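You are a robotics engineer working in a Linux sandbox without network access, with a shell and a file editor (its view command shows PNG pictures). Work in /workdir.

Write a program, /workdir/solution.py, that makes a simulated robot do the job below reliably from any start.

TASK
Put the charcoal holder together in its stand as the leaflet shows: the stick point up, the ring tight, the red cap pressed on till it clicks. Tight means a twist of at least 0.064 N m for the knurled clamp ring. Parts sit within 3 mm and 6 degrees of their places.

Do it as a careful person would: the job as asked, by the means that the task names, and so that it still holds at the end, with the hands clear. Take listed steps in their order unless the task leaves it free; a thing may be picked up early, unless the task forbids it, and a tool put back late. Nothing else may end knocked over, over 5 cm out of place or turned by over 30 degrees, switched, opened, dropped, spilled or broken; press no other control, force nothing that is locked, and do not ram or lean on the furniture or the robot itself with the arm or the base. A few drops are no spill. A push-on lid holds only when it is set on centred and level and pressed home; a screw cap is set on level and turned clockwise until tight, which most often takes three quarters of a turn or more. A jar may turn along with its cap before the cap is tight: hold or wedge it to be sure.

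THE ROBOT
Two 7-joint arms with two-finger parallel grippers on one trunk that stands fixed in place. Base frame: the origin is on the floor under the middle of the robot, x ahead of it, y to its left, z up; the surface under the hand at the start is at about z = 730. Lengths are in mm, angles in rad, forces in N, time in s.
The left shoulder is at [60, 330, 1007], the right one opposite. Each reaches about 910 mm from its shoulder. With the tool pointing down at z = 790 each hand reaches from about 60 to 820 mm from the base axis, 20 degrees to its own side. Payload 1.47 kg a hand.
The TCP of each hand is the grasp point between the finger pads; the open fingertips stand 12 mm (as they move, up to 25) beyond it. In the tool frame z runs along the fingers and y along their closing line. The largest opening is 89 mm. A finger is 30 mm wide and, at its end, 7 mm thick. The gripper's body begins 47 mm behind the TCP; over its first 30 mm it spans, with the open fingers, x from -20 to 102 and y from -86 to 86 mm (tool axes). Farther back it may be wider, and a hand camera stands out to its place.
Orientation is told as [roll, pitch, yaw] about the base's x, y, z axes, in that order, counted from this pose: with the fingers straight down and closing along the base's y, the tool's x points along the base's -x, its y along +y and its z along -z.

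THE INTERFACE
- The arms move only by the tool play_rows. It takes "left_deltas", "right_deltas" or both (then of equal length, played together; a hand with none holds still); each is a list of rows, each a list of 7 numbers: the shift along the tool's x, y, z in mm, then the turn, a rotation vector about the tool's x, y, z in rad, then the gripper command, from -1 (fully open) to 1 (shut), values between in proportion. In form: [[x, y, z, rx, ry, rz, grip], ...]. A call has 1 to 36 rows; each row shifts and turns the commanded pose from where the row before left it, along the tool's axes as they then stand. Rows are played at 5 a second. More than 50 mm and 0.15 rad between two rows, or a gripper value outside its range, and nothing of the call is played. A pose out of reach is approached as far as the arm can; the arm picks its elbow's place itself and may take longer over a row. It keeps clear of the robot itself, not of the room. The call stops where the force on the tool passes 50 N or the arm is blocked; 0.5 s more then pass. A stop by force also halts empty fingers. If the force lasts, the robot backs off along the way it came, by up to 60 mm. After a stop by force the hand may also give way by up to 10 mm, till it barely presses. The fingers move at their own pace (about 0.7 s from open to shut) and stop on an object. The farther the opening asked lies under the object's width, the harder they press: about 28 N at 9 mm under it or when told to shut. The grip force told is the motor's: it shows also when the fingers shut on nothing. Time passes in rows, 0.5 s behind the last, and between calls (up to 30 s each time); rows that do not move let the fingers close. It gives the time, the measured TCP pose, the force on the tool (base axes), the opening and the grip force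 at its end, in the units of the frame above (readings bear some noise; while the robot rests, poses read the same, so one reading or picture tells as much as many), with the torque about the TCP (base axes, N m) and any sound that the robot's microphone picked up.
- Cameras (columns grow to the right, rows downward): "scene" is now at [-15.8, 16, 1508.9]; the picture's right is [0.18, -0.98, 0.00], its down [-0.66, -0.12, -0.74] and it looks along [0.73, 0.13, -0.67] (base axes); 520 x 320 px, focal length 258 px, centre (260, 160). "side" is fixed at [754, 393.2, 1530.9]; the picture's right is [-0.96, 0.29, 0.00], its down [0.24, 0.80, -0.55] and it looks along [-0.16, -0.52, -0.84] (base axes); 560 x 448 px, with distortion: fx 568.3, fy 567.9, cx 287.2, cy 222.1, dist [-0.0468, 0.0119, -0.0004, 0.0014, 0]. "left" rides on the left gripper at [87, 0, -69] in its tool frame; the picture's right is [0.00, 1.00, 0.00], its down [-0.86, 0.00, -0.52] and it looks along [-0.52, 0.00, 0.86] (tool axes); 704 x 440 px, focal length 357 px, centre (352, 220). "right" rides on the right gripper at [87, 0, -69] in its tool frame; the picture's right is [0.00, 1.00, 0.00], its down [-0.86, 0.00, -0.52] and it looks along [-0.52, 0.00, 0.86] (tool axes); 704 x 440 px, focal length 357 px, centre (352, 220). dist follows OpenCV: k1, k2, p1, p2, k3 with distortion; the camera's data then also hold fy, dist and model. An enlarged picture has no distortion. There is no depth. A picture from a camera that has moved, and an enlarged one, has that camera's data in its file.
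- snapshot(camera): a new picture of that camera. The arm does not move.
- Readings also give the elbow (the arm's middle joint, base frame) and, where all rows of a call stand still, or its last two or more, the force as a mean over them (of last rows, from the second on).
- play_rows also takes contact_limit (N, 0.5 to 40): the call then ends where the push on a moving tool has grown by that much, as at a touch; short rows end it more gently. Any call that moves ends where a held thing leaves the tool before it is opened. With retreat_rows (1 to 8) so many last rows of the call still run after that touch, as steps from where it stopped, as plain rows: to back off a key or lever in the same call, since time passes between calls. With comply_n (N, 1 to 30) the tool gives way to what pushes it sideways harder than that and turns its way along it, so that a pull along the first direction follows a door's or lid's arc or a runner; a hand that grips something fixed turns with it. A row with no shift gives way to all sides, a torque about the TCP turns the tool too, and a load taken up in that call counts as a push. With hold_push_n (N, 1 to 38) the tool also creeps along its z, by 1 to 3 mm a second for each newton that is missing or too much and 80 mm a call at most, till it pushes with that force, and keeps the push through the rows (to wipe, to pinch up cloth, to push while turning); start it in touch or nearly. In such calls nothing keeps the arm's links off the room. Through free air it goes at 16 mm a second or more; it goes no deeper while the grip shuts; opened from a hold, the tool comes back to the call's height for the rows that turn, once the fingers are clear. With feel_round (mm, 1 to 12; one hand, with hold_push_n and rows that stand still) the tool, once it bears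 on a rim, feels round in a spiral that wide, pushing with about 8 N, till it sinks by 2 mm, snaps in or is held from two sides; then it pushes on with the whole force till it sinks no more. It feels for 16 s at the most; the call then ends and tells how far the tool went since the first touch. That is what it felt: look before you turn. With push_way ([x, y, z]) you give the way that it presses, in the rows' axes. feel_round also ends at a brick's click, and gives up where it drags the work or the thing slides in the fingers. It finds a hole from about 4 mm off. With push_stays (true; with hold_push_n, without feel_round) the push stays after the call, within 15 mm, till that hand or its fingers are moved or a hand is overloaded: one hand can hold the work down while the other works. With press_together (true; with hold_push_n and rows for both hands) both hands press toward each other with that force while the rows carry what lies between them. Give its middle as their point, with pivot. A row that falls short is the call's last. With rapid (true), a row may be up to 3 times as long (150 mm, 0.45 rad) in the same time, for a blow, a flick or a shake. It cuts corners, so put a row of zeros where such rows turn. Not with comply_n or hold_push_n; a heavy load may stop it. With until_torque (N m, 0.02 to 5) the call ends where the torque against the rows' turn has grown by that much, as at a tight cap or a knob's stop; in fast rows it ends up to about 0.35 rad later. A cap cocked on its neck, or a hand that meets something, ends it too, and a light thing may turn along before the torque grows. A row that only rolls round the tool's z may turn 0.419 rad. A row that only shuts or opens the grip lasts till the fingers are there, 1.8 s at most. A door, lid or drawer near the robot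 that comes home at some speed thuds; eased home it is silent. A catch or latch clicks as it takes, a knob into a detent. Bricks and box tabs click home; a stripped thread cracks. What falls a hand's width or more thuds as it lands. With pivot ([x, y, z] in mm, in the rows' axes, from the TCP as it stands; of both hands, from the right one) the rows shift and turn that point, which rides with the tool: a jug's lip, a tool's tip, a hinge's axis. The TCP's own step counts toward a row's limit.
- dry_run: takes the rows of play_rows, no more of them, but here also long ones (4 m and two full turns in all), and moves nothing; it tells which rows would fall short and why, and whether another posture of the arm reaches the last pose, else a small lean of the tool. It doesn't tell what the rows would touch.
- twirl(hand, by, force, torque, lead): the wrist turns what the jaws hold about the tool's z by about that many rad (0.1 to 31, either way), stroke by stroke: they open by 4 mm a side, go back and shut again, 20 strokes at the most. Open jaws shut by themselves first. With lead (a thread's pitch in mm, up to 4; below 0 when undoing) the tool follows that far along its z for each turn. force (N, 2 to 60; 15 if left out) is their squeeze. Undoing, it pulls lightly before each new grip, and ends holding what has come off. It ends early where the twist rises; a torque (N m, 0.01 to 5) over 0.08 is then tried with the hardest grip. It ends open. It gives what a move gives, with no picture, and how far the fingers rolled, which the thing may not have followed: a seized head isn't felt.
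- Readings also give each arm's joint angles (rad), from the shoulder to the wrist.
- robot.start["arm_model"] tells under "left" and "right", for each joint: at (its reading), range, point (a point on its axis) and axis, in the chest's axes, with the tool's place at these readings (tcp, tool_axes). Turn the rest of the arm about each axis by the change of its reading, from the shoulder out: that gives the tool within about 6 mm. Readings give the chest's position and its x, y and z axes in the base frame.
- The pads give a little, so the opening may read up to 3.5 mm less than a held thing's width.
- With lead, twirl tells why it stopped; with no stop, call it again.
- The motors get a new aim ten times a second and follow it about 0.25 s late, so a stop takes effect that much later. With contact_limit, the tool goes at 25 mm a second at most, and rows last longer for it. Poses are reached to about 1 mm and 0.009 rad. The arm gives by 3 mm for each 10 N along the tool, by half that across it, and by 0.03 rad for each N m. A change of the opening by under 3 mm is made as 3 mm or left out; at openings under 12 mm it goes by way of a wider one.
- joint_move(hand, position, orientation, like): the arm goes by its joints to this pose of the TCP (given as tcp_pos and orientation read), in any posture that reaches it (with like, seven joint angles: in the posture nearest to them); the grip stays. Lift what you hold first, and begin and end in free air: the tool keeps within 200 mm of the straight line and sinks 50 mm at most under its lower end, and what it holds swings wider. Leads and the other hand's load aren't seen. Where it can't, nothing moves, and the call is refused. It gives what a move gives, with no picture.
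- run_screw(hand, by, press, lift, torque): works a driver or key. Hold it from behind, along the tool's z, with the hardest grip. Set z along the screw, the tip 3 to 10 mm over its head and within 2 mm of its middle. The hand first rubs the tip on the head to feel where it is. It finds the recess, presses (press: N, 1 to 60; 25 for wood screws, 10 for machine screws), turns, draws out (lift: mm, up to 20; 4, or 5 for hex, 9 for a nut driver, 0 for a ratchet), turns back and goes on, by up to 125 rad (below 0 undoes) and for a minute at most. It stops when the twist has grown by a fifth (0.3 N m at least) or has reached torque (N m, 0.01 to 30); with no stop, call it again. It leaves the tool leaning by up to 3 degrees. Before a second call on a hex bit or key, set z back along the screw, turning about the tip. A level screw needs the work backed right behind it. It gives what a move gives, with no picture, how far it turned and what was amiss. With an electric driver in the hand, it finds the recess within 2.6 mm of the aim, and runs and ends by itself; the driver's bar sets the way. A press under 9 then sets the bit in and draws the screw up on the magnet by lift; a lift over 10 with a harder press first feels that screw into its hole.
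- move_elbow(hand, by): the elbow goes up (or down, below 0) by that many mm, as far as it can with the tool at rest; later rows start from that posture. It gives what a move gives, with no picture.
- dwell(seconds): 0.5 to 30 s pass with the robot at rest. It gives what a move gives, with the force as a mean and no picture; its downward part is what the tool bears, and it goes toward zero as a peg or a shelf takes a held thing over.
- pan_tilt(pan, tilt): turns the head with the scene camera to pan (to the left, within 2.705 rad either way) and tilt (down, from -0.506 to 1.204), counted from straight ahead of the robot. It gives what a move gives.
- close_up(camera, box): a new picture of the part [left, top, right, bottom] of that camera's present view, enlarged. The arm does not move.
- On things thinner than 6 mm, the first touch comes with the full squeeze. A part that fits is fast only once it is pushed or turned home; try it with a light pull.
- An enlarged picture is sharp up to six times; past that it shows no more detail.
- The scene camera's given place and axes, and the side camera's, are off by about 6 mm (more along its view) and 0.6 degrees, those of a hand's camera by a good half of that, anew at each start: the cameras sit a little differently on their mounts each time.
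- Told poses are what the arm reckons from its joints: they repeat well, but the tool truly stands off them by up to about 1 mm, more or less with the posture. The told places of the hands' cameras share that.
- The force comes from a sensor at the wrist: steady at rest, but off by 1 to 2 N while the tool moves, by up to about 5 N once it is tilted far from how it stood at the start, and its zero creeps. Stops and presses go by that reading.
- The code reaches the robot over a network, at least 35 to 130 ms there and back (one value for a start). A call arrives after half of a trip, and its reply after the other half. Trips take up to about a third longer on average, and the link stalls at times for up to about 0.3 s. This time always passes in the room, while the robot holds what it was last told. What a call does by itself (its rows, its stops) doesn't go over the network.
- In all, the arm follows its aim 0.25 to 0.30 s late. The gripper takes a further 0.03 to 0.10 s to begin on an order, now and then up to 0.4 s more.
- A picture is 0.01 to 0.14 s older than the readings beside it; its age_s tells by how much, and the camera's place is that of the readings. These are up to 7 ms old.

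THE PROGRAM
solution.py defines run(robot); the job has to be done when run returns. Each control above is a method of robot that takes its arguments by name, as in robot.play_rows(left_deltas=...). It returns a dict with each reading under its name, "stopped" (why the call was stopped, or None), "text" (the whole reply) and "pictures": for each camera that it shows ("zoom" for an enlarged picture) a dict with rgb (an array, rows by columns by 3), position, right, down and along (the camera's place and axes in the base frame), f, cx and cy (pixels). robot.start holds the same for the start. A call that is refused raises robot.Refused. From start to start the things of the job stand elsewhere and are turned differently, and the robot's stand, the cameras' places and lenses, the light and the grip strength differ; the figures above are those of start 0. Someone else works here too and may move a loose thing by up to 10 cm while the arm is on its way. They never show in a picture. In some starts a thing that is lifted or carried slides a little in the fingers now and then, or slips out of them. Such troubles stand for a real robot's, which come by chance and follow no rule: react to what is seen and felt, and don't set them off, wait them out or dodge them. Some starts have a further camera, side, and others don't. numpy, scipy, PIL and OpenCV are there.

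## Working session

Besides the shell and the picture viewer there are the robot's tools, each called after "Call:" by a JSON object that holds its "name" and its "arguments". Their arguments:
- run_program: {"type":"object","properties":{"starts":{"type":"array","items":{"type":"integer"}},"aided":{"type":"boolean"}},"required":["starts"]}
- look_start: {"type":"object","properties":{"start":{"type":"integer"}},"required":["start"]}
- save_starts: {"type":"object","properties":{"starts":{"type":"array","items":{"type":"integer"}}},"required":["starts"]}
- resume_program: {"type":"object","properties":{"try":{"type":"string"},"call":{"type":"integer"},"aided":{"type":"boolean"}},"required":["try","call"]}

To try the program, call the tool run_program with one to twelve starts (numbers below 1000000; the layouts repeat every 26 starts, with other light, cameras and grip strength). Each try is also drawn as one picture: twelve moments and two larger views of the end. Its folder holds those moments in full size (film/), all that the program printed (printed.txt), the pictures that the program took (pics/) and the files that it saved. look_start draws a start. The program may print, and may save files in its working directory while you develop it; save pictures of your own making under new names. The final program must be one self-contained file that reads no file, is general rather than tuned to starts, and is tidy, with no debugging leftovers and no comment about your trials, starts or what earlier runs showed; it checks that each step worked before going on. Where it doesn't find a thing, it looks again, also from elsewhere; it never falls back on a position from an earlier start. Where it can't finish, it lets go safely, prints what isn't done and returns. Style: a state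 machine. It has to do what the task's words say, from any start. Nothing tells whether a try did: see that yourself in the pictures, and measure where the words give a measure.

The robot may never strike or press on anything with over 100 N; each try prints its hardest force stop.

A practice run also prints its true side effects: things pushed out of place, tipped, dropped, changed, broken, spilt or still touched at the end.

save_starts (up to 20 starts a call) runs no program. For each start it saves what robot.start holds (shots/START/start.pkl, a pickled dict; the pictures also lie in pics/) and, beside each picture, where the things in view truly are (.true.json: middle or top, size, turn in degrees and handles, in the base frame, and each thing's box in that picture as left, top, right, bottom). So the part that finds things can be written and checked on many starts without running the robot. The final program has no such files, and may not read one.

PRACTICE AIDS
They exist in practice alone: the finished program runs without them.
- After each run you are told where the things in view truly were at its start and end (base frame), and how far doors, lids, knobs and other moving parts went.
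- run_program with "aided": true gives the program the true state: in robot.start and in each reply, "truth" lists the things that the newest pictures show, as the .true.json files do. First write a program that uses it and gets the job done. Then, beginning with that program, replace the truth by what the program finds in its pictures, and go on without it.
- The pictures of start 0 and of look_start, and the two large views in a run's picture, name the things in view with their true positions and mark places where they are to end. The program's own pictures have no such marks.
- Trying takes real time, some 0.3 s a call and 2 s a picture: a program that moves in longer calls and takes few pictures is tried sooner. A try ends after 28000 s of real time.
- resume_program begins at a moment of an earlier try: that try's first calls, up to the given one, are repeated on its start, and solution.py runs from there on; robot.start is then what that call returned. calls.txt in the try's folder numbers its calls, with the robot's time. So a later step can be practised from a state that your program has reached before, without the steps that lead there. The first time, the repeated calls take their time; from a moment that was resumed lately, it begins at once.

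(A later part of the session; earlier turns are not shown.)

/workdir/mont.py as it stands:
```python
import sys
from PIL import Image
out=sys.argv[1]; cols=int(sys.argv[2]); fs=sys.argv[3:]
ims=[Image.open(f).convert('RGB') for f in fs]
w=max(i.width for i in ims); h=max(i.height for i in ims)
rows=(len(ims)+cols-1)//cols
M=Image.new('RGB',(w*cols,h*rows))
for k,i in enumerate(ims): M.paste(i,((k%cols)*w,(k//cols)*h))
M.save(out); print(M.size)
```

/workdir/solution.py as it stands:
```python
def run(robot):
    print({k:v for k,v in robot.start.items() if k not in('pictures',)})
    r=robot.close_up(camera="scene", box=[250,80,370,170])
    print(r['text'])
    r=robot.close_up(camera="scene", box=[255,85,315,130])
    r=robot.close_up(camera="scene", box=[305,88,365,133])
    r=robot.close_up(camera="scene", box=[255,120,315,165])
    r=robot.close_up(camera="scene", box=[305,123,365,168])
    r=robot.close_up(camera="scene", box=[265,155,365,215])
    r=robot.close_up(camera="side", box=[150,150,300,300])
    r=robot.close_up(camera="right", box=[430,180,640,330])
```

View /workdir/tmp/a.png

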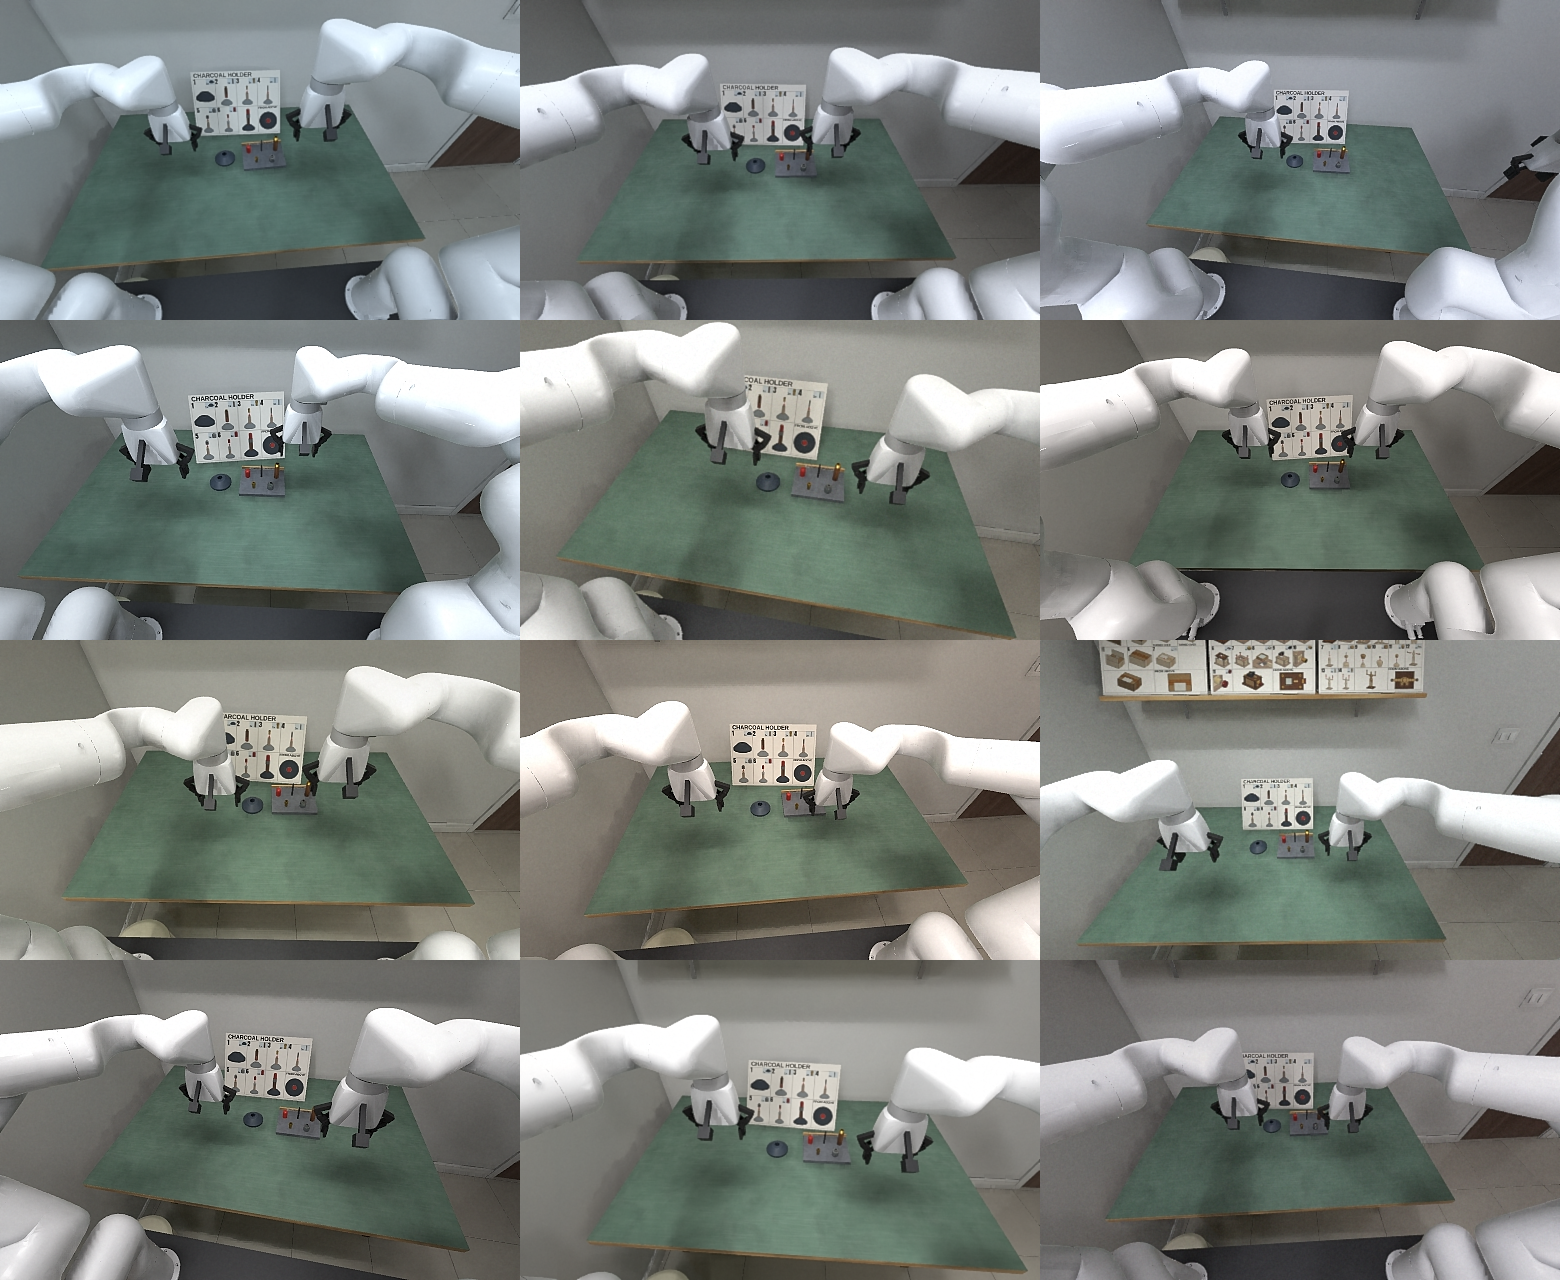

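```bash
cd /workdir; cat > lib.py <<'E'
import math, time, pickle
import numpy as np, cv2
from scipy.spatial.transform import Rotation as Rot, Slerp
np.set_printoptions(precision=2, suppress=True, linewidth=160)
R0=np.diag([-1.,1.,-1.])
def rz(a): return Rot.from_rotvec([0,0,a]).as_matrix()
def ry(a): return Rot.from_rotvec([0,a,0]).as_matrix()
def att(az,tilt,roll=math.pi): return rz(az)@ry(-tilt)@rz(roll)@R0
def rpy(R): return Rot.from_matrix(R@R0.T).as_euler('xyz')
SH={'left':np.array([60,330,1007.]),'right':np.array([60,-330,1007.])}
def gripval(w): return float(np.clip(1-2*w/88.7,-1,1))
class Bot:
    def __init__(s,robot):
        s.r=robot; s.last=robot.start; s.g={'left':-1.,'right':-1.}
        for h in s.g:
            if s.last[h+'_grip_force']>5: s.g[h]=1.
            else: s.g[h]=gripval(s.last[h+'_width'])
        s.truth={}; s.note(robot.start)
    def note(s,r):
        if 'left_tcp_pos' in r: s.last=r
        for t in r.get('truth',[]) or []: s.truth[t['name'].split()[-1]]=t
        return r
    def pose(s,h):
        return np.array(s.last[h+'_tcp_pos'],float), Rot.from_euler('xyz',s.last[h+'_orientation']).as_matrix()@R0
    def rows(s,h,p,R,step=40,turn=0.14,p0=None,Ra=None,g=None):
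        if p0 is None: p0,Ra=s.pose(h)
        p=np.array(p,float)
        if R is None: R=Ra
        rv=Rot.from_matrix(Ra.T@R).as_rotvec()
        n=max(1,math.ceil(np.linalg.norm(p-p0)/step),math.ceil(np.linalg.norm(rv)/turn))
        out=[];Rc=Ra
        for i in range(n):
            out.append([*(Rc.T@(p-p0)/n),*(rv/n),s.g[h] if g is None else g])
            Rc=Rc@Rot.from_rotvec(rv/n).as_matrix()
        return [[float(x) for x in r] for r in out]
    def play(s,h,rows,**k):
        for i in range(0,len(rows),36):
            r=s.note(s.r.play_rows(**{h+'_deltas':rows[i:i+36]},**k))
            if r['stopped']: break
        return r
    def go(s,h,p,R=None,step=40,turn=0.14,**k):
        r=s.play(h,s.rows(h,p,R,step,turn),**k)
        q,Q=s.pose(h)
        print('go',h,np.array(p),'err',q-p,'rot',None if R is None else Rot.from_matrix(Q@R.T).as_rotvec()*1000,'F',r[h+'_ft_force'],'T',r[h+'_wrist_torque'],'w',r[h+'_width'],r['stopped'])
        return r
    def grip(s,h,w):
        s.g[h]=gripval(w)
        r=s.play(h,[[0,0,0,0,0,0,s.g[h]]])
        print('grip',h,w,'->',r[h+'_width'],r[h+'_grip_force'],'F',r[h+'_ft_force'],'p',r[h+'_tcp_pos'])
        return r
    def roll(s,h,a):
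        n=math.ceil(abs(a)/0.41)
        return s.play(h,[[0,0,0,0,0,a/n,s.g[h]]]*n)
    def snap(s,c): return s.note(s.r.snapshot(camera=c))['pictures'][c]
    def zoom(s,c,box): return s.note(s.r.close_up(camera=c,box=[int(b) for b in box]))['pictures']['zoom']
def az(h,p): return math.atan2(p[1]-SH[h][1],p[0]-SH[h][0])
def proj(c,P):
    d=np.asarray(P,float)-c['position']; z=d@c['along']
    return np.stack([c['cx']+c['f']*(d@c['right'])/z,c['cy']+c['f']*(d@c['down'])/z],-1)
E
cat > exp.py <<'E'
def run(robot):
    b=Bot(robot)
    T=b.truth
    r=b.roll('left',-math.pi); print(r['text']); print(r.keys(), r['pictures'].keys())
    r=b.roll('right',-math.pi); print(r['text'])
    st=np.array(T['stand']['centre'])
    for z in (850,900,930,960):
        rows=b.rows('left',[st[0],st[1],z],att(az('left',st),0))
        print(z,robot.dry_run(left_deltas=rows)['text'])
    for y in (-100,0,60,120,180,230):
        p=[705,y,860]
        rows=b.rows('right',p,att(az('right',p),0.55))
        d=robot.dry_run(right_deltas=rows)
        print(y,d)
    p=np.array([700,-130,900.])
    b.go('right',p,att(az('right',p),0.55)); print(b.last['text'])
    b.snap('right'); b.snap('scene');b.snap('side')
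    for i in range(3):
        b.play('right',[[0,0,0,0,0,0,-1]]); print(b.pose('right')[0],b.last['right_orientation'])
    for i in range(5):
        b.play('right',[[0,0.3,0,0,0,0,-1]]); print(b.pose('right')[0],b.last['right_orientation'])
    for w in (60,40,20,8,0):
        b.grip('right',w); b.snap('right')
E
cat lib.py exp.py > solution.py
```

```text
(no output)
```

Call:
{"name": "run_program", "arguments": {"starts": [0], "aided": true}}

```text
start 0: the program ran to its end; ended at 20 s after 34 calls; force stops 0; side effects: none; picture: runs/003_start0/film.png
truly, at the start (base frame, mm): iron holder stand middle [701.0, 61.0, 748.0], turned -104.0 degrees; walnut holder barrel middle [730.0, -190.0, 782.0], turned -90.0 degrees; brass collet middle [665.0, -95.0, 763.0], turned -90.0 degrees; thick charcoal stick middle [730.0, -125.0, 777.0], turned -90.0 degrees; knurled clamp ring middle [665.0, -165.0, 764.0], turned -90.0 degrees; red point cap middle [730.0, -65.0, 767.0], turned -90.0 degrees; holder parts board middle [705.0, -130.0, 746.0], turned -90.0 degrees
truly, at the end (base frame, mm): iron holder stand middle [701.0, 61.0, 748.0], turned -104.0 degrees; walnut holder barrel middle [730.0, -190.0, 782.0], turned -90.0 degrees; brass collet middle [665.0, -95.0, 763.0], turned -90.0 degrees; thick charcoal stick middle [730.0, -125.0, 777.0], turned -90.0 degrees; knurled clamp ring middle [665.0, -165.0, 764.0], turned -90.0 degrees; red point cap middle [730.0, -65.0, 767.0], turned -90.0 degrees; holder parts board middle [705.0, -130.0, 746.0], turned -90.0 degrees
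65.0, -95.0, 763.0], 'size': [16.0, 16.0, 31.0], 'yaw': -90.0, 'tilt': 0, 'foot_top_z': [748.0, 779.0]}, {'name': 'thick charcoal stick', 'centre': [730.0, -125.0, 777.0], 'size': [8.0, 8.0, 86.0], 'yaw': -90.0, 'tilt': 0, 'foot_top_z': [734.0, 820.0]}, {'name': 'knurled clamp ring', 'centre': [665.0, -165.0, 764.0], 'size': [26.0, 26.0, 33.0], 'yaw': -90.0, 'tilt': 0, 'foot_top_z': [748.0, 781.0]}, {'name': 'red point cap', 'centre': [730.0, -65.0, 767.0], 'size': [22.0, 22.0, 38.0], 'yaw': -90.0, 'tilt': 0, 'foot_top_z': [748.0, 786.0]}, {'name': 'holder parts board', 'centre': [705.0, -130.0, 746.0], 'size': [190.0, 150.0, 32.0], 'yaw': -90.0, 'tilt': 0, 'foot_top_z': [730.0, 762.0]}], 'pictures': {}}
go right [ 700. -130.  900.] err [-154.3 -190.9  107.5] rot [  628.08   392.37 -2536.95] F [0.1, 0.3, 0.0] T [-0.06, 0.01, 0.0] w 88.7 None
time_s: 6.1
left_tcp_pos: [488.9, 216.4, 980.0]
left_orientation: [-0.003, 0.004, -3.141]
left_ft_force: [0.1, -0.1, 0.0]
left_wrist_torque: [0.03, 0.01, -0.01]
left_width: 88.7
left_grip_force: 0.0
left_joint angles: [1.234, -0.162, -0.925, 2.108, -0.148, 1.134, 0.377]
left_elbow: [94.3, 358.7, 1301.2]
right_tcp_pos: [545.7, -320.9, 1007.5]
right_orientation: [-0.002, 0.0, 0.821]
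right_ft_force: [0.1, 0.3, 0.0]
right_wrist_torque: [-0.06, 0.01, 0.0]
right_width: 88.7
right_grip_force: 0.1
right_joint angles: [2.286, -1.651, -0.829, 1.761, -1.508, 2.314, -3.063]
right_elbow: [282.8, -527.0, 1019.0]
right hand out of reach, approached as far as the arm can: row 1 (row 1: joint 7 at its end (1 is at the shoulder); short by 14.0 mm and 0.14 rad)
right joints allow a turn about the tool's z of: [6.109, 0.0]
chest position: [0.1, -0.1, 1007.1]
chest axes: [[1.0, 0.0, 0.0], [0.0, 1.0, 0.0], [0.0, 0.0, 1.0]]
head pan, tilt: [0.183, 0.74]
[ 545.7 -320.9 1007.5] [-0.002, 0.0, 0.821]
[ 545.7 -320.9 1007.5] [-0.002, 0.0, 0.821]
[ 545.7 -320.9 1007.5] [-0.002, 0.0, 0.821]
[ 545.7 -320.9 1007.5] [-0.002, 0.0, 0.821]
[ 545.7 -320.9 1007.5] [-0.002, 0.0, 0.821]
[ 544.4 -320.  1007.7] [-0.002, 0.0, 0.821]
[ 544.4 -320.1 1007.8] [-0.002, 0.0, 0.821]
[ 544.4 -320.1 1007.8] [-0.002, 0.0, 0.821]
grip right 60 -> 60.0 0.0 F [0.0, 0.0, 0.0] p [544.4, -320.1, 1007.8]
grip right 40 -> 40.0 0.0 F [0.1, 0.0, 0.0] p [544.4, -320.1, 1007.8]
grip right 20 -> 20.1 0.1 F [0.2, 0.0, 0.0] p [544.4, -320.1, 1007.8]
grip right 8 -> 8.0 0.1 F [0.1, 0.0, 0.0] p [544.4, -320.1, 1007.8]
grip right 0 -> 0.0 23.0 F [0.1, -0.1, -0.1] p [544.4, -320.1, 1007.8]
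```

```bash
cd /workdir; cut -c1-420 runs/003_start0/printed.txt | head -70; ls runs/003_start0/pics
```

```text
time_s: 2.2
left_tcp_pos: [488.7, 216.7, 980.4]
left_orientation: [-0.002, 0.004, -3.136]
left_ft_force: [-0.4, 0.0, 0.2]
left_wrist_torque: [0.01, -0.05, 0.01]
left_width: 88.7
left_grip_force: 0.0
left_joint angles: [1.232, -0.166, -0.923, 2.108, -0.15, 1.134, 0.384]
left_elbow: [94.0, 359.9, 1301.0]
right_tcp_pos: [545.6, -320.8, 1007.5]
right_orientation: [0.0, -0.002, -0.001]
right_ft_force: [-0.2, 0.2, 0.1]
right_wrist_torque: [-0.03, -0.03, -0.01]
right_width: 88.7
right_grip_force: 0.1
right_joint angles: [1.782, -0.518, -1.501, 1.864, -0.531, 1.351, -2.723]
right_elbow: [140.9, -458.1, 1262.7]
left joints allow a turn about the tool's z of: [4.014, -2.618]
chest position: [0.1, -0.0, 1007.1]
chest axes: [[1.0, 0.0, 0.0], [0.0, 1.0, -0.0001], [0.0, 0.0001, 1.0]]
head pan, tilt: [0.183, 0.74]
dict_keys(['stopped', 'text', 'time_s', 'left_tcp_pos', 'left_orientation', 'left_ft_force', 'left_wrist_torque', 'left_width', 'left_grip_force', 'left_joint angles', 'left_elbow', 'right_tcp_pos', 'right_orientation', 'right_ft_force', 'right_wrist_torque', 'right_width', 'right_grip_force', 'right_joint angles', 'right_elbow', "left joints allow a turn about the tool's z of", 'chest position', 'chest axes', 'head 
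time_s: 4.1
left_tcp_pos: [488.9, 216.6, 980.0]
left_orientation: [-0.003, 0.004, -3.141]
left_ft_force: [0.0, -0.1, 0.0]
left_wrist_torque: [0.02, 0.0, -0.01]
left_width: 88.7
left_grip_force: 0.1
left_joint angles: [1.234, -0.162, -0.927, 2.108, -0.147, 1.134, 0.377]
left_elbow: [94.3, 358.7, 1301.2]
right_tcp_pos: [545.8, -321.0, 1007.3]
right_orientation: [-0.002, -0.002, 0.821]
right_ft_force: [0.0, 0.4, 0.1]
right_wrist_torque: [-0.08, -0.01, 0.0]
right_width: 88.7
right_grip_force: 0.1
right_joint angles: [2.286, -1.653, -0.827, 1.761, -1.508, 2.314, -3.065]
right_elbow: [283.0, -527.0, 1017.9]
right hand out of reach, approached as far as the arm can: row 3 (row 3: joint 7 at its end (1 is at the shoulder); short by 0.0 mm and 0.367 rad)
right joints allow a turn about the tool's z of: [6.109, 0.0]
chest position: [0.1, -0.1, 1007.1]
chest axes: [[1.0, 0.0, 0.0], [0.0, 1.0, 0.0], [0.0, 0.0, 1.0]]
head pan, tilt: [0.183, 0.74]
850 every row is in reach
900 every row is in reach
930 every row is in reach
960 every row is in reach
-100 {'stopped': None, 'text': 'right hand would fall short: row 1, 2, 3, 4, 5, 6, 7, 8, 9, 10, 11, 12, 13, 14, 15, 16, 17, 18, 19, 20 (row 1: joint 7 at its end (1 is at the shoulder); short by 15.0 mm and 0.14 rad; another posture of the arm reaches the last pose)', 'right hand would fall short': 'row 1, 2, 3, 4, 5, 6, 7, 8, 9, 10, 11, 12, 13, 14, 15, 16, 17, 18, 19, 20 (row 1: joint 7 at its end (1 is at the shoul
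0 {'stopped': None, 'text': 'right hand would fall short: row 1, 2, 3, 4, 5, 6, 7, 8, 9, 10, 11, 12, 13, 14, 15, 16, 17, 18, 19, 20, 21 (row 1: joint 7 at its end (1 is at the shoulder); short by 18.0 mm and 0.14 rad; another posture of the arm reaches the last pose)', 'right hand would fall short': 'row 1, 2, 3, 4, 5, 6, 7, 8, 9, 10, 11, 12, 13, 14, 15, 16, 17, 18, 19, 20, 21 (row 1: joint 7 at its end (1 is at the 
60 {'stopped': None, 'text': 'right hand would fall short: row 1, 2, 3, 4, 5, 6, 7, 8, 9, 10, 11, 12, 13, 14, 15, 16, 17, 18, 19, 20, 21 (row 1: joint 7 at its end (1 is at the shoulder); short by 21.0 mm and 0.14 rad; another posture of the arm reaches the last pose)', 'right hand would fall short': 'row 1, 2, 3, 4, 5, 6, 7, 8, 9, 10, 11, 12, 13, 14, 15, 16, 17, 18, 19, 20, 21 (row 1: joint 7 at its end (1 is at the
120 {'stopped': None, 'text': 'right hand would fall short: row 1, 2, 3, 4, 5, 6, 7, 8, 9, 10, 11, 12, 13, 14, 15, 16, 17, 18, 19, 20, 21 (row 1: joint 7 at its end (1 is at the shoulder); short by 23.0 mm and 0.14 rad; another posture of the arm reaches the last pose)', 'right hand would fall short': 'row 1, 2, 3, 4, 5, 6, 7, 8, 9, 10, 11, 12, 13, 14, 15, 16, 17, 18, 19, 20, 21 (row 1: joint 7 at its end (1 is at th
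180 {'stopped': None, 'text': 'right hand would fall short: row 1, 2, 3, 4, 5, 6, 7, 8, 9, 10, 11, 12, 13, 14, 15, 16, 17, 18, 19, 20, 21, 22 (row 1: joint 7 at its end (1 is at the shoulder); short by 25.0 mm and 0.14 rad; another posture of the arm reaches the last pose)', 'right hand would fall short': 'row 1, 2, 3, 4, 5, 6, 7, 8, 9, 10, 11, 12, 13, 14, 15, 16, 17, 18, 19, 20, 21, 22 (row 1: joint 7 at its end (1 
230 {'stopped': None, 'text': 'right hand would fall short: row 1, 2, 3, 4, 5, 6, 7, 8, 9, 10, 11, 12, 13, 14, 15, 16, 17, 18, 19, 20, 21, 22 (row 1: joint 7 at its end (1 is at the shoulder); short by 26.0 mm and 0.14 rad; no clear posture reaches the last pose from here)', 'right hand would fall short': 'row 1, 2, 3, 4, 5, 6, 7, 8, 9, 10, 11, 12, 13, 14, 15, 16, 17, 18, 19, 20, 21, 22 (row 1: joint 7 at its end (1 
go right [ 700. -130.  900.] err [-154.3 -190.9  107.5] rot [  628.08   392.37 -2536.95] F [0.1, 0.3, 0.0] T [-0.06, 0.01, 0.0] w 88.7 None
time_s: 6.1
left_tcp_pos: [488.9, 216.4, 980.0]
left_orientation: [-0.003, 0.004, -3.141]
left_ft_force: [0.1, -0.1, 0.0]
left_wrist_torque: [0.03, 0.01, -0.01]
left_width: 88.7
left_grip_force: 0.0
left_joint angles: [1.234, -0.162, -0.925, 2.108, -0.148, 1.134, 0.377]
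left_elbow: [94.3, 358.7, 1301.2]
right_tcp_pos: [545.7, -320.9, 1007.5]
right_orientation: [-0.002, 0.0, 0.821]
right_ft_force: [0.1, 0.3, 0.0]
right_wrist_torque: [-0.06, 0.01, 0.0]
right_width: 88.7
right_grip_force: 0.1
000_left.json
000_left.png
000_right.json
000_right.png
000_scene.json
000_scene.png
000_side.json
000_side.png
015_right.json
015_right.png
016_scene.json
016_scene.png
017_side.json
017_side.png
028_right.json
028_right.png
030_right.json
030_right.png
033_right.json
033_right.png
035_right.json
035_right.png
037_right.json
037_right.png
```

```bash
cd /workdir; cat > exp.py <<'E'
def run(robot):
    b=Bot(robot)
    T=b.truth
    r=b.roll('left',-math.pi)
    r=b.roll('right',math.pi)
    st=np.array(T['stand']['centre'])
    for y in (-100,0,60,120,180,230):
        p=[705,y,860]
        rows=b.rows('right',p,att(az('right',p),0.55))
        d=robot.dry_run(right_deltas=rows)
        print(y,d['text'])
    p=np.array([700,-130,900.])
    b.go('right',p,att(az('right',p),0.55)); print(b.last['text'])
    b.snap('right'); b.snap('scene');b.snap('side')
    for i in range(3):
        b.play('right',[[0,0,0,0,0,0,-1]]); print(b.pose('right')[0],b.last['right_orientation'])
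    for i in range(8):
        b.play('right',[[0,0.3,0,0,0,0,-1]]); print(b.pose('right')[0],b.last['right_orientation'])
    for i in range(8):
        b.play('right',[[0,-0.3,0,0,0,0,-1]]); print(b.pose('right')[0],b.last['right_orientation'])
    for i in range(8):
        b.play('right',[[0.3,0,0,0,0,0,-1]]); print(b.pose('right')[0],b.last['right_orientation'])
    for i in range(5):
        b.go('right',p,att(az('right',p),0.55))
    for w in (40,20,8,0):
        b.grip('right',w); b.snap('right')
    b.grip('right',88.7)
    p=np.array([st[0],st[1],850.])
    b.go('left',p,att(az('left',p),0)); print(b.last['text'])
    b.snap('left');b.snap('scene');b.snap('side')
E
cat lib.py exp.py > solution.py
```

```text
(no output)
```

Call:
{"name": "run_program", "arguments": {"starts": [0]}}

```text
start 0: the program crashed; ended at 5 s after 2 calls; force stops 0; side effects: none; picture: runs/004_start0/film.png
truly, at the start (base frame, mm): iron holder stand middle [701.0, 61.0, 748.0], turned -104.0 degrees; walnut holder barrel middle [730.0, -190.0, 782.0], turned -90.0 degrees; brass collet middle [665.0, -95.0, 763.0], turned -90.0 degrees; thick charcoal stick middle [730.0, -125.0, 777.0], turned -90.0 degrees; knurled clamp ring middle [665.0, -165.0, 764.0], turned -90.0 degrees; red point cap middle [730.0, -65.0, 767.0], turned -90.0 degrees; holder parts board middle [705.0, -130.0, 746.0], turned -90.0 degrees
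truly, at the end (base frame, mm): iron holder stand middle [701.0, 61.0, 748.0], turned -104.0 degrees; walnut holder barrel middle [730.0, -190.0, 782.0], turned -90.0 degrees; brass collet middle [665.0, -95.0, 763.0], turned -90.0 degrees; thick charcoal stick middle [730.0, -125.0, 777.0], turned -90.0 degrees; knurled clamp ring middle [665.0, -165.0, 764.0], turned -90.0 degrees; red point cap middle [730.0, -65.0, 767.0], turned -90.0 degrees; holder parts board middle [705.0, -130.0, 746.0], turned -90.0 degrees
Traceback (most recent call last):
  File "solution.py", line 65, in run
    st=np.array(T['stand']['centre'])
                ~^^^^^^^^^
KeyError: 'stand'
```

Call:
{"name": "run_program", "arguments": {"starts": [0], "aided": true}}

```text
start 0: the program ran to its end; ended at 45 s after 57 calls; force stops 0; side effects: none; picture: runs/005_start0/film.png
truly, at the start (base frame, mm): iron holder stand middle [701.0, 61.0, 748.0], turned -104.0 degrees; walnut holder barrel middle [730.0, -190.0, 782.0], turned -90.0 degrees; brass collet middle [665.0, -95.0, 763.0], turned -90.0 degrees; thick charcoal stick middle [730.0, -125.0, 777.0], turned -90.0 degrees; knurled clamp ring middle [665.0, -165.0, 764.0], turned -90.0 degrees; red point cap middle [730.0, -65.0, 767.0], turned -90.0 degrees; holder parts board middle [705.0, -130.0, 746.0], turned -90.0 degrees
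truly, at the end (base frame, mm): iron holder stand middle [701.0, 61.0, 748.0], turned -104.0 degrees; walnut holder barrel middle [730.0, -190.0, 782.0], turned -90.0 degrees; brass collet middle [665.0, -95.0, 763.0], turned -90.0 degrees; thick charcoal stick middle [730.0, -125.0, 777.0], turned -90.0 degrees; knurled clamp ring middle [665.0, -165.0, 764.0], turned -90.0 degrees; red point cap middle [730.0, -65.0, 767.0], turned -90.0 degrees; holder parts board middle [705.0, -130.0, 746.0], turned -90.0 degrees; leaflet middle [955.0, -17.0, 863.0], turned -89.0 degrees
4] [-0.004, 0.55, -2.84]
[ 700.4 -131.6  900.4] [-0.004, 0.55, -2.84]
[ 700.1 -130.6  900.9] [-0.004, 0.55, -2.838]
[ 700.2 -130.7  900.9] [-0.004, 0.55, -2.84]
[ 700.2 -130.7  900.9] [-0.004, 0.55, -2.84]
[ 699.7 -129.4  900.6] [-0.004, 0.55, -2.838]
[ 699.8 -129.5  900.7] [-0.004, 0.55, -2.84]
[ 699.8 -129.5  900.7] [-0.004, 0.55, -2.84]
[ 700.1 -129.8  901.7] [-0.004, 0.55, -2.84]
[ 700.8 -129.5  901.8] [-0.004, 0.55, -2.838]
[ 700.7 -129.5  901.7] [-0.004, 0.55, -2.84]
[ 700.8 -129.5  901.7] [-0.004, 0.55, -2.84]
[ 700.8 -129.5  901.7] [-0.004, 0.55, -2.84]
[ 701.9 -129.3  901.6] [-0.004, 0.55, -2.838]
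go right [ 700. -130.  900.] err [-0.2  0.   0.4] rot [3.25 1.02 2.8 ] F [-0.4, 0.3, 0.3] T [0.01, -0.04, -0.02] w 88.7 None
go right [ 700. -130.  900.] err [-0.3 -0.3  0.4] rot [-7.33 -2.28 -7.  ] F [-0.4, -0.3, 0.5] T [0.08, -0.03, 0.04] w 88.7 None
go right [ 700. -130.  900.] err [-0.1  0.7 -0.5] rot [3.25 1.02 2.8 ] F [-0.6, 0.2, 0.4] T [0.03, -0.05, 0.01] w 88.7 None
go right [ 700. -130.  900.] err [ 0.2 -0.8  0.8] rot [3.26 1.02 0.8 ] F [-0.4, -0.1, 0.4] T [0.06, -0.03, 0.02] w 88.7 None
go right [ 700. -130.  900.] err [-0.3  0.9 -0.4] rot [-7.32 -2.31  1.  ] F [-0.5, 0.4, 0.1] T [0.02, -0.05, -0.01] w 88.7 None
grip right 40 -> 39.6 0.0 F [-0.6, 0.3, 0.2] p [699.8, -129.5, 899.6]
grip right 20 -> 19.6 0.0 F [-0.7, 0.1, 0.3] p [699.8, -129.5, 899.6]
grip right 8 -> 7.7 0.1 F [-0.6, 0.2, 0.2] p [699.8, -129.5, 899.6]
grip right 0 -> 0.0 22.9 F [-0.6, 0.2, 0.3] p [699.8, -129.5, 899.6]
grip right 88.7 -> 88.7 0.1 F [-0.6, 0.2, 0.3] p [699.8, -129.4, 899.5]
go left [701.  61. 850.] err [1.2 0.6 1.9] rot [0.   0.   4.74] F [-0.1, 0.0, -0.2] T [0.0, -0.01, -0.01] w 88.7 None
time_s: 44.7
left_tcp_pos: [702.2, 61.6, 851.9]
left_orientation: [0.0, 0.0, 2.749]
left_ft_force: [-0.1, 0.0, -0.2]
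left_wrist_torque: [0.0, -0.01, -0.01]
left_width: 88.7
left_grip_force: 0.0
left_joint angles: [0.672, 1.04, -0.6, 0.904, 0.525, 1.321, -0.197]
left_elbow: [293.0, 182.0, 1118.1]
right_tcp_pos: [699.7, -129.4, 899.4]
right_orientation: [0.009, 0.55, -2.833]
right_ft_force: [0.1, 0.4, 0.7]
right_wrist_torque: [0.0, 0.05, 0.0]
right_width: 88.7
right_grip_force: 0.1
right_joint angles: [2.737, -0.614, -2.356, 1.808, -0.916, 0.445, 0.614]
right_elbow: [258.2, -374.1, 1225.0]
left joints allow a turn about the tool's z of: [2.967, -3.316]
chest position: [0.1, -0.1, 1007.1]
chest axes: [[1.0, 0.0, 0.0], [0.0, 1.0, 0.0], [0.0, 0.0, 1.0]]
head pan, tilt: [0.183, 0.74]
```

```bash
cd /workdir; d=$(ls -d runs/*|tail -1); cut -c1-300 $d/printed.txt | grep -v -e chest -e head -e elbow; ls $d/pics | grep png
```

```text
-100 every row is in reach
0 every row is in reach
60 every row is in reach
120 right hand would fall short: row 13 (row 13: joint 1 at its end (1 is at the shoulder); short by 12.0 mm and 0.017 rad; another posture of the arm reaches the last pose)
180 right hand would fall short: row 13, 14 (row 13: joint 1 at its end (1 is at the shoulder); short by 39.0 mm and 0.07 rad; another posture of the arm reaches the last pose)
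230 right hand would fall short: row 12, 13, 14, 15 (row 12: joint 1 at its end (1 is at the shoulder); short by 14.0 mm and 0.017 rad; no clear posture reaches the last pose from here)
go right [ 700. -130.  900.] err [-1.   0.4  0.7] rot [3.26 1.02 0.8 ] F [-0.2, 0.0, 0.4] T [0.05, 0.0, 0.02] w 88.7 None
time_s: 7.7
left_tcp_pos: [488.9, 216.8, 980.0]
left_orientation: [-0.001, -0.003, 3.138]
left_ft_force: [-0.2, -0.1, 0.0]
left_wrist_torque: [0.01, -0.01, 0.0]
left_width: 88.7
left_grip_force: 0.0
left_joint angles: [1.279, -0.168, -0.97, 2.103, -0.152, 1.141, 0.375]
right_tcp_pos: [699.0, -129.6, 900.7]
right_orientation: [-0.004, 0.55, -2.84]
right_ft_force: [-0.2, 0.0, 0.4]
right_wrist_torque: [0.05, 0.0, 0.02]
right_width: 88.7
right_grip_force: 0.0
right_joint angles: [2.73, -0.611, -2.353, 1.813, -0.902, 0.438, 0.606]
right joints allow a turn about the tool's z of: [2.618, -3.84]
[ 699.1 -129.8  900.8] [-0.004, 0.55, -2.84]
[ 699.1 -129.8  900.8] [-0.004, 0.55, -2.84]
[ 699.1 -129.8  900.8] [-0.004, 0.55, -2.84]
[ 700.2 -130.6  900.6] [-0.004, 0.55, -2.838]
[ 700.1 -130.6  900.6] [-0.004, 0.55, -2.84]
[ 700.1 -130.6  900.6] [-0.004, 0.55, -2.84]
[ 700.1 -130.6  900.7] [-0.004, 0.55, -2.84]
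[ 700.5 -131.7  900.9] [-0.004, 0.55, -2.84]
[ 700.4 -131.6  900.8] [-0.004, 0.55, -2.84]
[ 700.4 -131.6  900.8] [-0.004, 0.55, -2.84]
[ 700.7 -132.7  900.7] [-0.004, 0.55, -2.84]
[ 700.4 -131.5  900.4] [-0.004, 0.55, -2.838]
[ 700.4 -131.6  900.4] [-0.004, 0.55, -2.84]
[ 700.4 -131.6  900.4] [-0.004, 0.55, -2.84]
[ 700.4 -131.6  900.4] [-0.004, 0.55, -2.84]
[ 700.1 -130.6  900.9] [-0.004, 0.55, -2.838]
[ 700.2 -130.7  900.9] [-0.004, 0.55, -2.84]
[ 700.2 -130.7  900.9] [-0.004, 0.55, -2.84]
[ 699.7 -129.4  900.6] [-0.004, 0.55, -2.838]
[ 699.8 -129.5  900.7] [-0.004, 0.55, -2.84]
[ 699.8 -129.5  900.7] [-0.004, 0.55, -2.84]
[ 700.1 -129.8  901.7] [-0.004, 0.55, -2.84]
[ 700.8 -129.5  901.8] [-0.004, 0.55, -2.838]
[ 700.7 -129.5  901.7] [-0.004, 0.55, -2.84]
[ 700.8 -129.5  901.7] [-0.004, 0.55, -2.84]
[ 700.8 -129.5  901.7] [-0.004, 0.55, -2.84]
[ 701.9 -129.3  901.6] [-0.004, 0.55, -2.838]
go right [ 700. -130.  900.] err [-0.2  0.   0.4] rot [3.25 1.02 2.8 ] F [-0.4, 0.3, 0.3] T [0.01, -0.04, -0.02] w 88.7 None
go right [ 700. -130.  900.] err [-0.3 -0.3  0.4] rot [-7.33 -2.28 -7.  ] F [-0.4, -0.3, 0.5] T [0.08, -0.03, 0.04] w 88.7 None
go right [ 700. -130.  900.] err [-0.1  0.7 -0.5] rot [3.25 1.02 2.8 ] F [-0.6, 0.2, 0.4] T [0.03, -0.05, 0.01] w 88.7 None
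go right [ 700. -130.  900.] err [ 0.2 -0.8  0.8] rot [3.26 1.02 0.8 ] F [-0.4, -0.1, 0.4] T [0.06, -0.03, 0.02] w 88.7 None
go right [ 700. -130.  900.] err [-0.3  0.9 -0.4] rot [-7.32 -2.31  1.  ] F [-0.5, 0.4, 0.1] T [0.02, -0.05, -0.01] w 88.7 None
grip right 40 -> 39.6 0.0 F [-0.6, 0.3, 0.2] p [699.8, -129.5, 899.6]
grip right 20 -> 19.6 0.0 F [-0.7, 0.1, 0.3] p [699.8, -129.5, 899.6]
grip right 8 -> 7.7 0.1 F [-0.6, 0.2, 0.2] p [699.8, -129.5, 899.6]
grip right 0 -> 0.0 22.9 F [-0.6, 0.2, 0.3] p [699.8, -129.5, 899.6]
grip right 88.7 -> 88.7 0.1 F [-0.6, 0.2, 0.3] p [699.8, -129.4, 899.5]
go left [701.  61. 850.] err [1.2 0.6 1.9] rot [0.   0.   4.74] F [-0.1, 0.0, -0.2] T [0.0, -0.01, -0.01] w 88.7 None
time_s: 44.7
left_tcp_pos: [702.2, 61.6, 851.9]
left_orientation: [0.0, 0.0, 2.749]
left_ft_force: [-0.1, 0.0, -0.2]
left_wrist_torque: [0.0, -0.01, -0.01]
left_width: 88.7
left_grip_force: 0.0
left_joint angles: [0.672, 1.04, -0.6, 0.904, 0.525, 1.321, -0.197]
right_tcp_pos: [699.7, -129.4, 899.4]
right_orientation: [0.009, 0.55, -2.833]
right_ft_force: [0.1, 0.4, 0.7]
right_wrist_torque: [0.0, 0.05, 0.0]
right_width: 88.7
right_grip_force: 0.1
right_joint angles: [2.737, -0.614, -2.356, 1.808, -0.916, 0.445, 0.614]
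left joints allow a turn about the tool's z of: [2.967, -3.316]
000_left.png
000_right.png
000_scene.png
000_side.png
011_right.png
012_scene.png
013_side.png
052_right.png
054_right.png
057_right.png
059_right.png
063_left.png
064_scene.png
065_side.png
```

```bash
cd /workdir; python3 mont.py tmp/a.png 2 runs/005_start0/pics/{011_right,057_right,059_right,063_left,064_scene,065_side}.png
```

```text
(1408, 1344)
```

View /workdir/tmp/a.png

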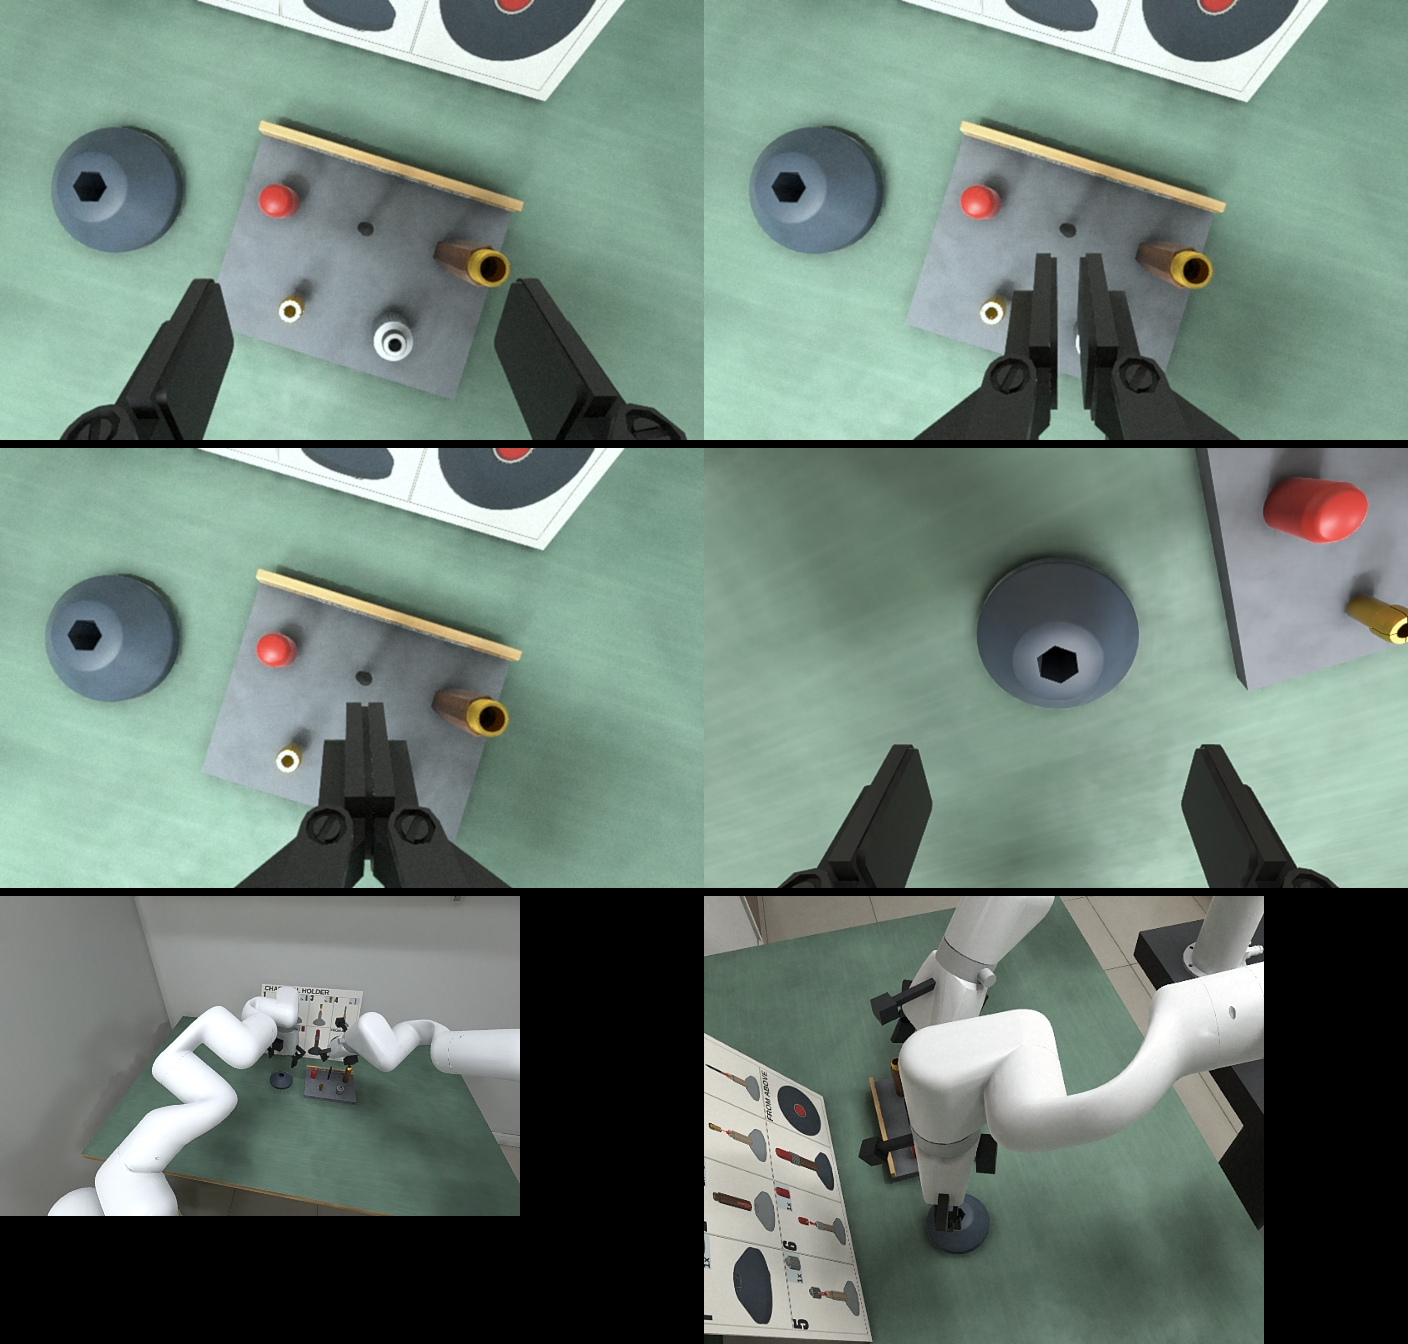

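```bash
cd /workdir; cat > kin.py <<'E'
import pickle, numpy as np, math
from scipy.spatial.transform import Rotation as Rot
from scipy.optimize import least_squares
from lib import *
s=pickle.load(open('shots/0/start.pkl','rb'))
def fk(h,q):
    m=s['arm_model'][h]; R=np.eye(3); t=np.zeros(3); pts=[]
    for a,p,ax,qq in zip(m['at'],m['point'],m['axis'],q):
        p=np.array(p); pts.append(R@p+t+[0,0,1007])
        Q=Rot.from_rotvec(np.array(ax)/np.linalg.norm(ax)*(qq-a)).as_matrix()
        t=t+R@(p-Q@p); R=R@Q
    return R@np.array(m['tcp'])+t+[0,0,1007], R@np.array(m['tool_axes']).T, pts
def ik(h,p,R,q0):
    def f(q):
        P,Q,_=fk(h,q); return np.r_[P-p,200*Rot.from_matrix(Q@R.T).as_rotvec(),0.5*(q-q0)]
    o=least_squares(f,q0); return o.x,np.linalg.norm(o.fun[:6])
if __name__=='__main__':
  for h,sg in(('left',1),('right',-1)):
    print(fk(h,np.zeros(7)))
    for p,t in (([500,sg*200,980],0.55),([700,sg*100,800],0.55),([700,-sg*100,800],0.55),([700,sg*20,900],0.0)):
        q,e=ik(h,np.array(p,float),att(az(h,p),t),np.array([0.5,0.5,-0.4,1.3,0.3,0.8,0]))
        print(h,p,t,q,e,fk(h,q)[2][3])
E
python3 kin.py
```

```text
(array([ -40.94,  329.99, 1889.3 ]), array([[-1.,  0.,  0.],
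       [-0., -1.,  0.],
       [ 0.,  0.,  1.]]), [array([  60.,  330., 1007.]), array([  60.,  330., 1007.]), array([  59.98,  330.01, 1300.05]), array([ 112.53,  329.98, 1299.98]), array([  35.03,  329.98, 1642.45]), array([  35.03,  329.98, 1642.45]), array([ -40.94,  329.99, 1739.5 ])])
left [500, 200, 980] 0.55 [ 0.4  -0.36 -0.11  2.59 -0.1   0.36  0.07] 0.0036948215338663574 [  12.73  356.27 1299.7 ]
left [700, 100, 800] 0.55 [ 0.46  0.68 -0.09  1.84  0.31  0.08 -0.24] 0.003099034886983716 [ 263.49  235.48 1202.58]
left [700, -100, 800] 0.55 [ 0.7   0.95 -0.14  1.34  0.27  0.32 -0.17] 0.0013131085356805924 [ 269.5   161.75 1135.06]
left [700, 20, 900] 0.0 [ 0.47  1.18 -0.07  0.4   0.07  1.56 -0.01] 0.9707421795800921 [ 321.26  202.84 1071.59]
(array([ -41.04, -330.14, 1889.3 ]), array([[-1.,  0., -0.],
       [-0., -1., -0.],
       [-0., -0.,  1.]]), [array([  60., -330., 1007.]), array([  60., -330., 1007.]), array([  59.99, -329.97, 1299.94]), array([ 112.52, -330.01, 1300.02]), array([  34.93, -330.05, 1642.48]), array([  34.93, -330.05, 1642.48]), array([ -41.06, -330.06, 1739.5 ])])
right [500, -200, 980] 0.55 [ 0.4  -0.36 -0.11  2.59 -0.1   0.36  0.07] 0.0036961651727561054 [  12.78 -356.29 1299.74]
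right [700, -100, 800] 0.55 [ 0.46  0.68 -0.09  1.84  0.31  0.08 -0.24] 0.0030991660913854816 [ 263.52 -235.47 1202.6 ]
right [700, 100, 800] 0.55 [ 0.7   0.95 -0.14  1.34  0.27  0.32 -0.17] 0.0013134580765575136 [ 269.52 -161.73 1135.07]
right [700, -20, 900] 0.0 [ 0.47  1.18 -0.07  0.4   0.07  1.56 -0.01] 0.9628758718940277 [ 321.28 -202.82 1071.6 ]
```

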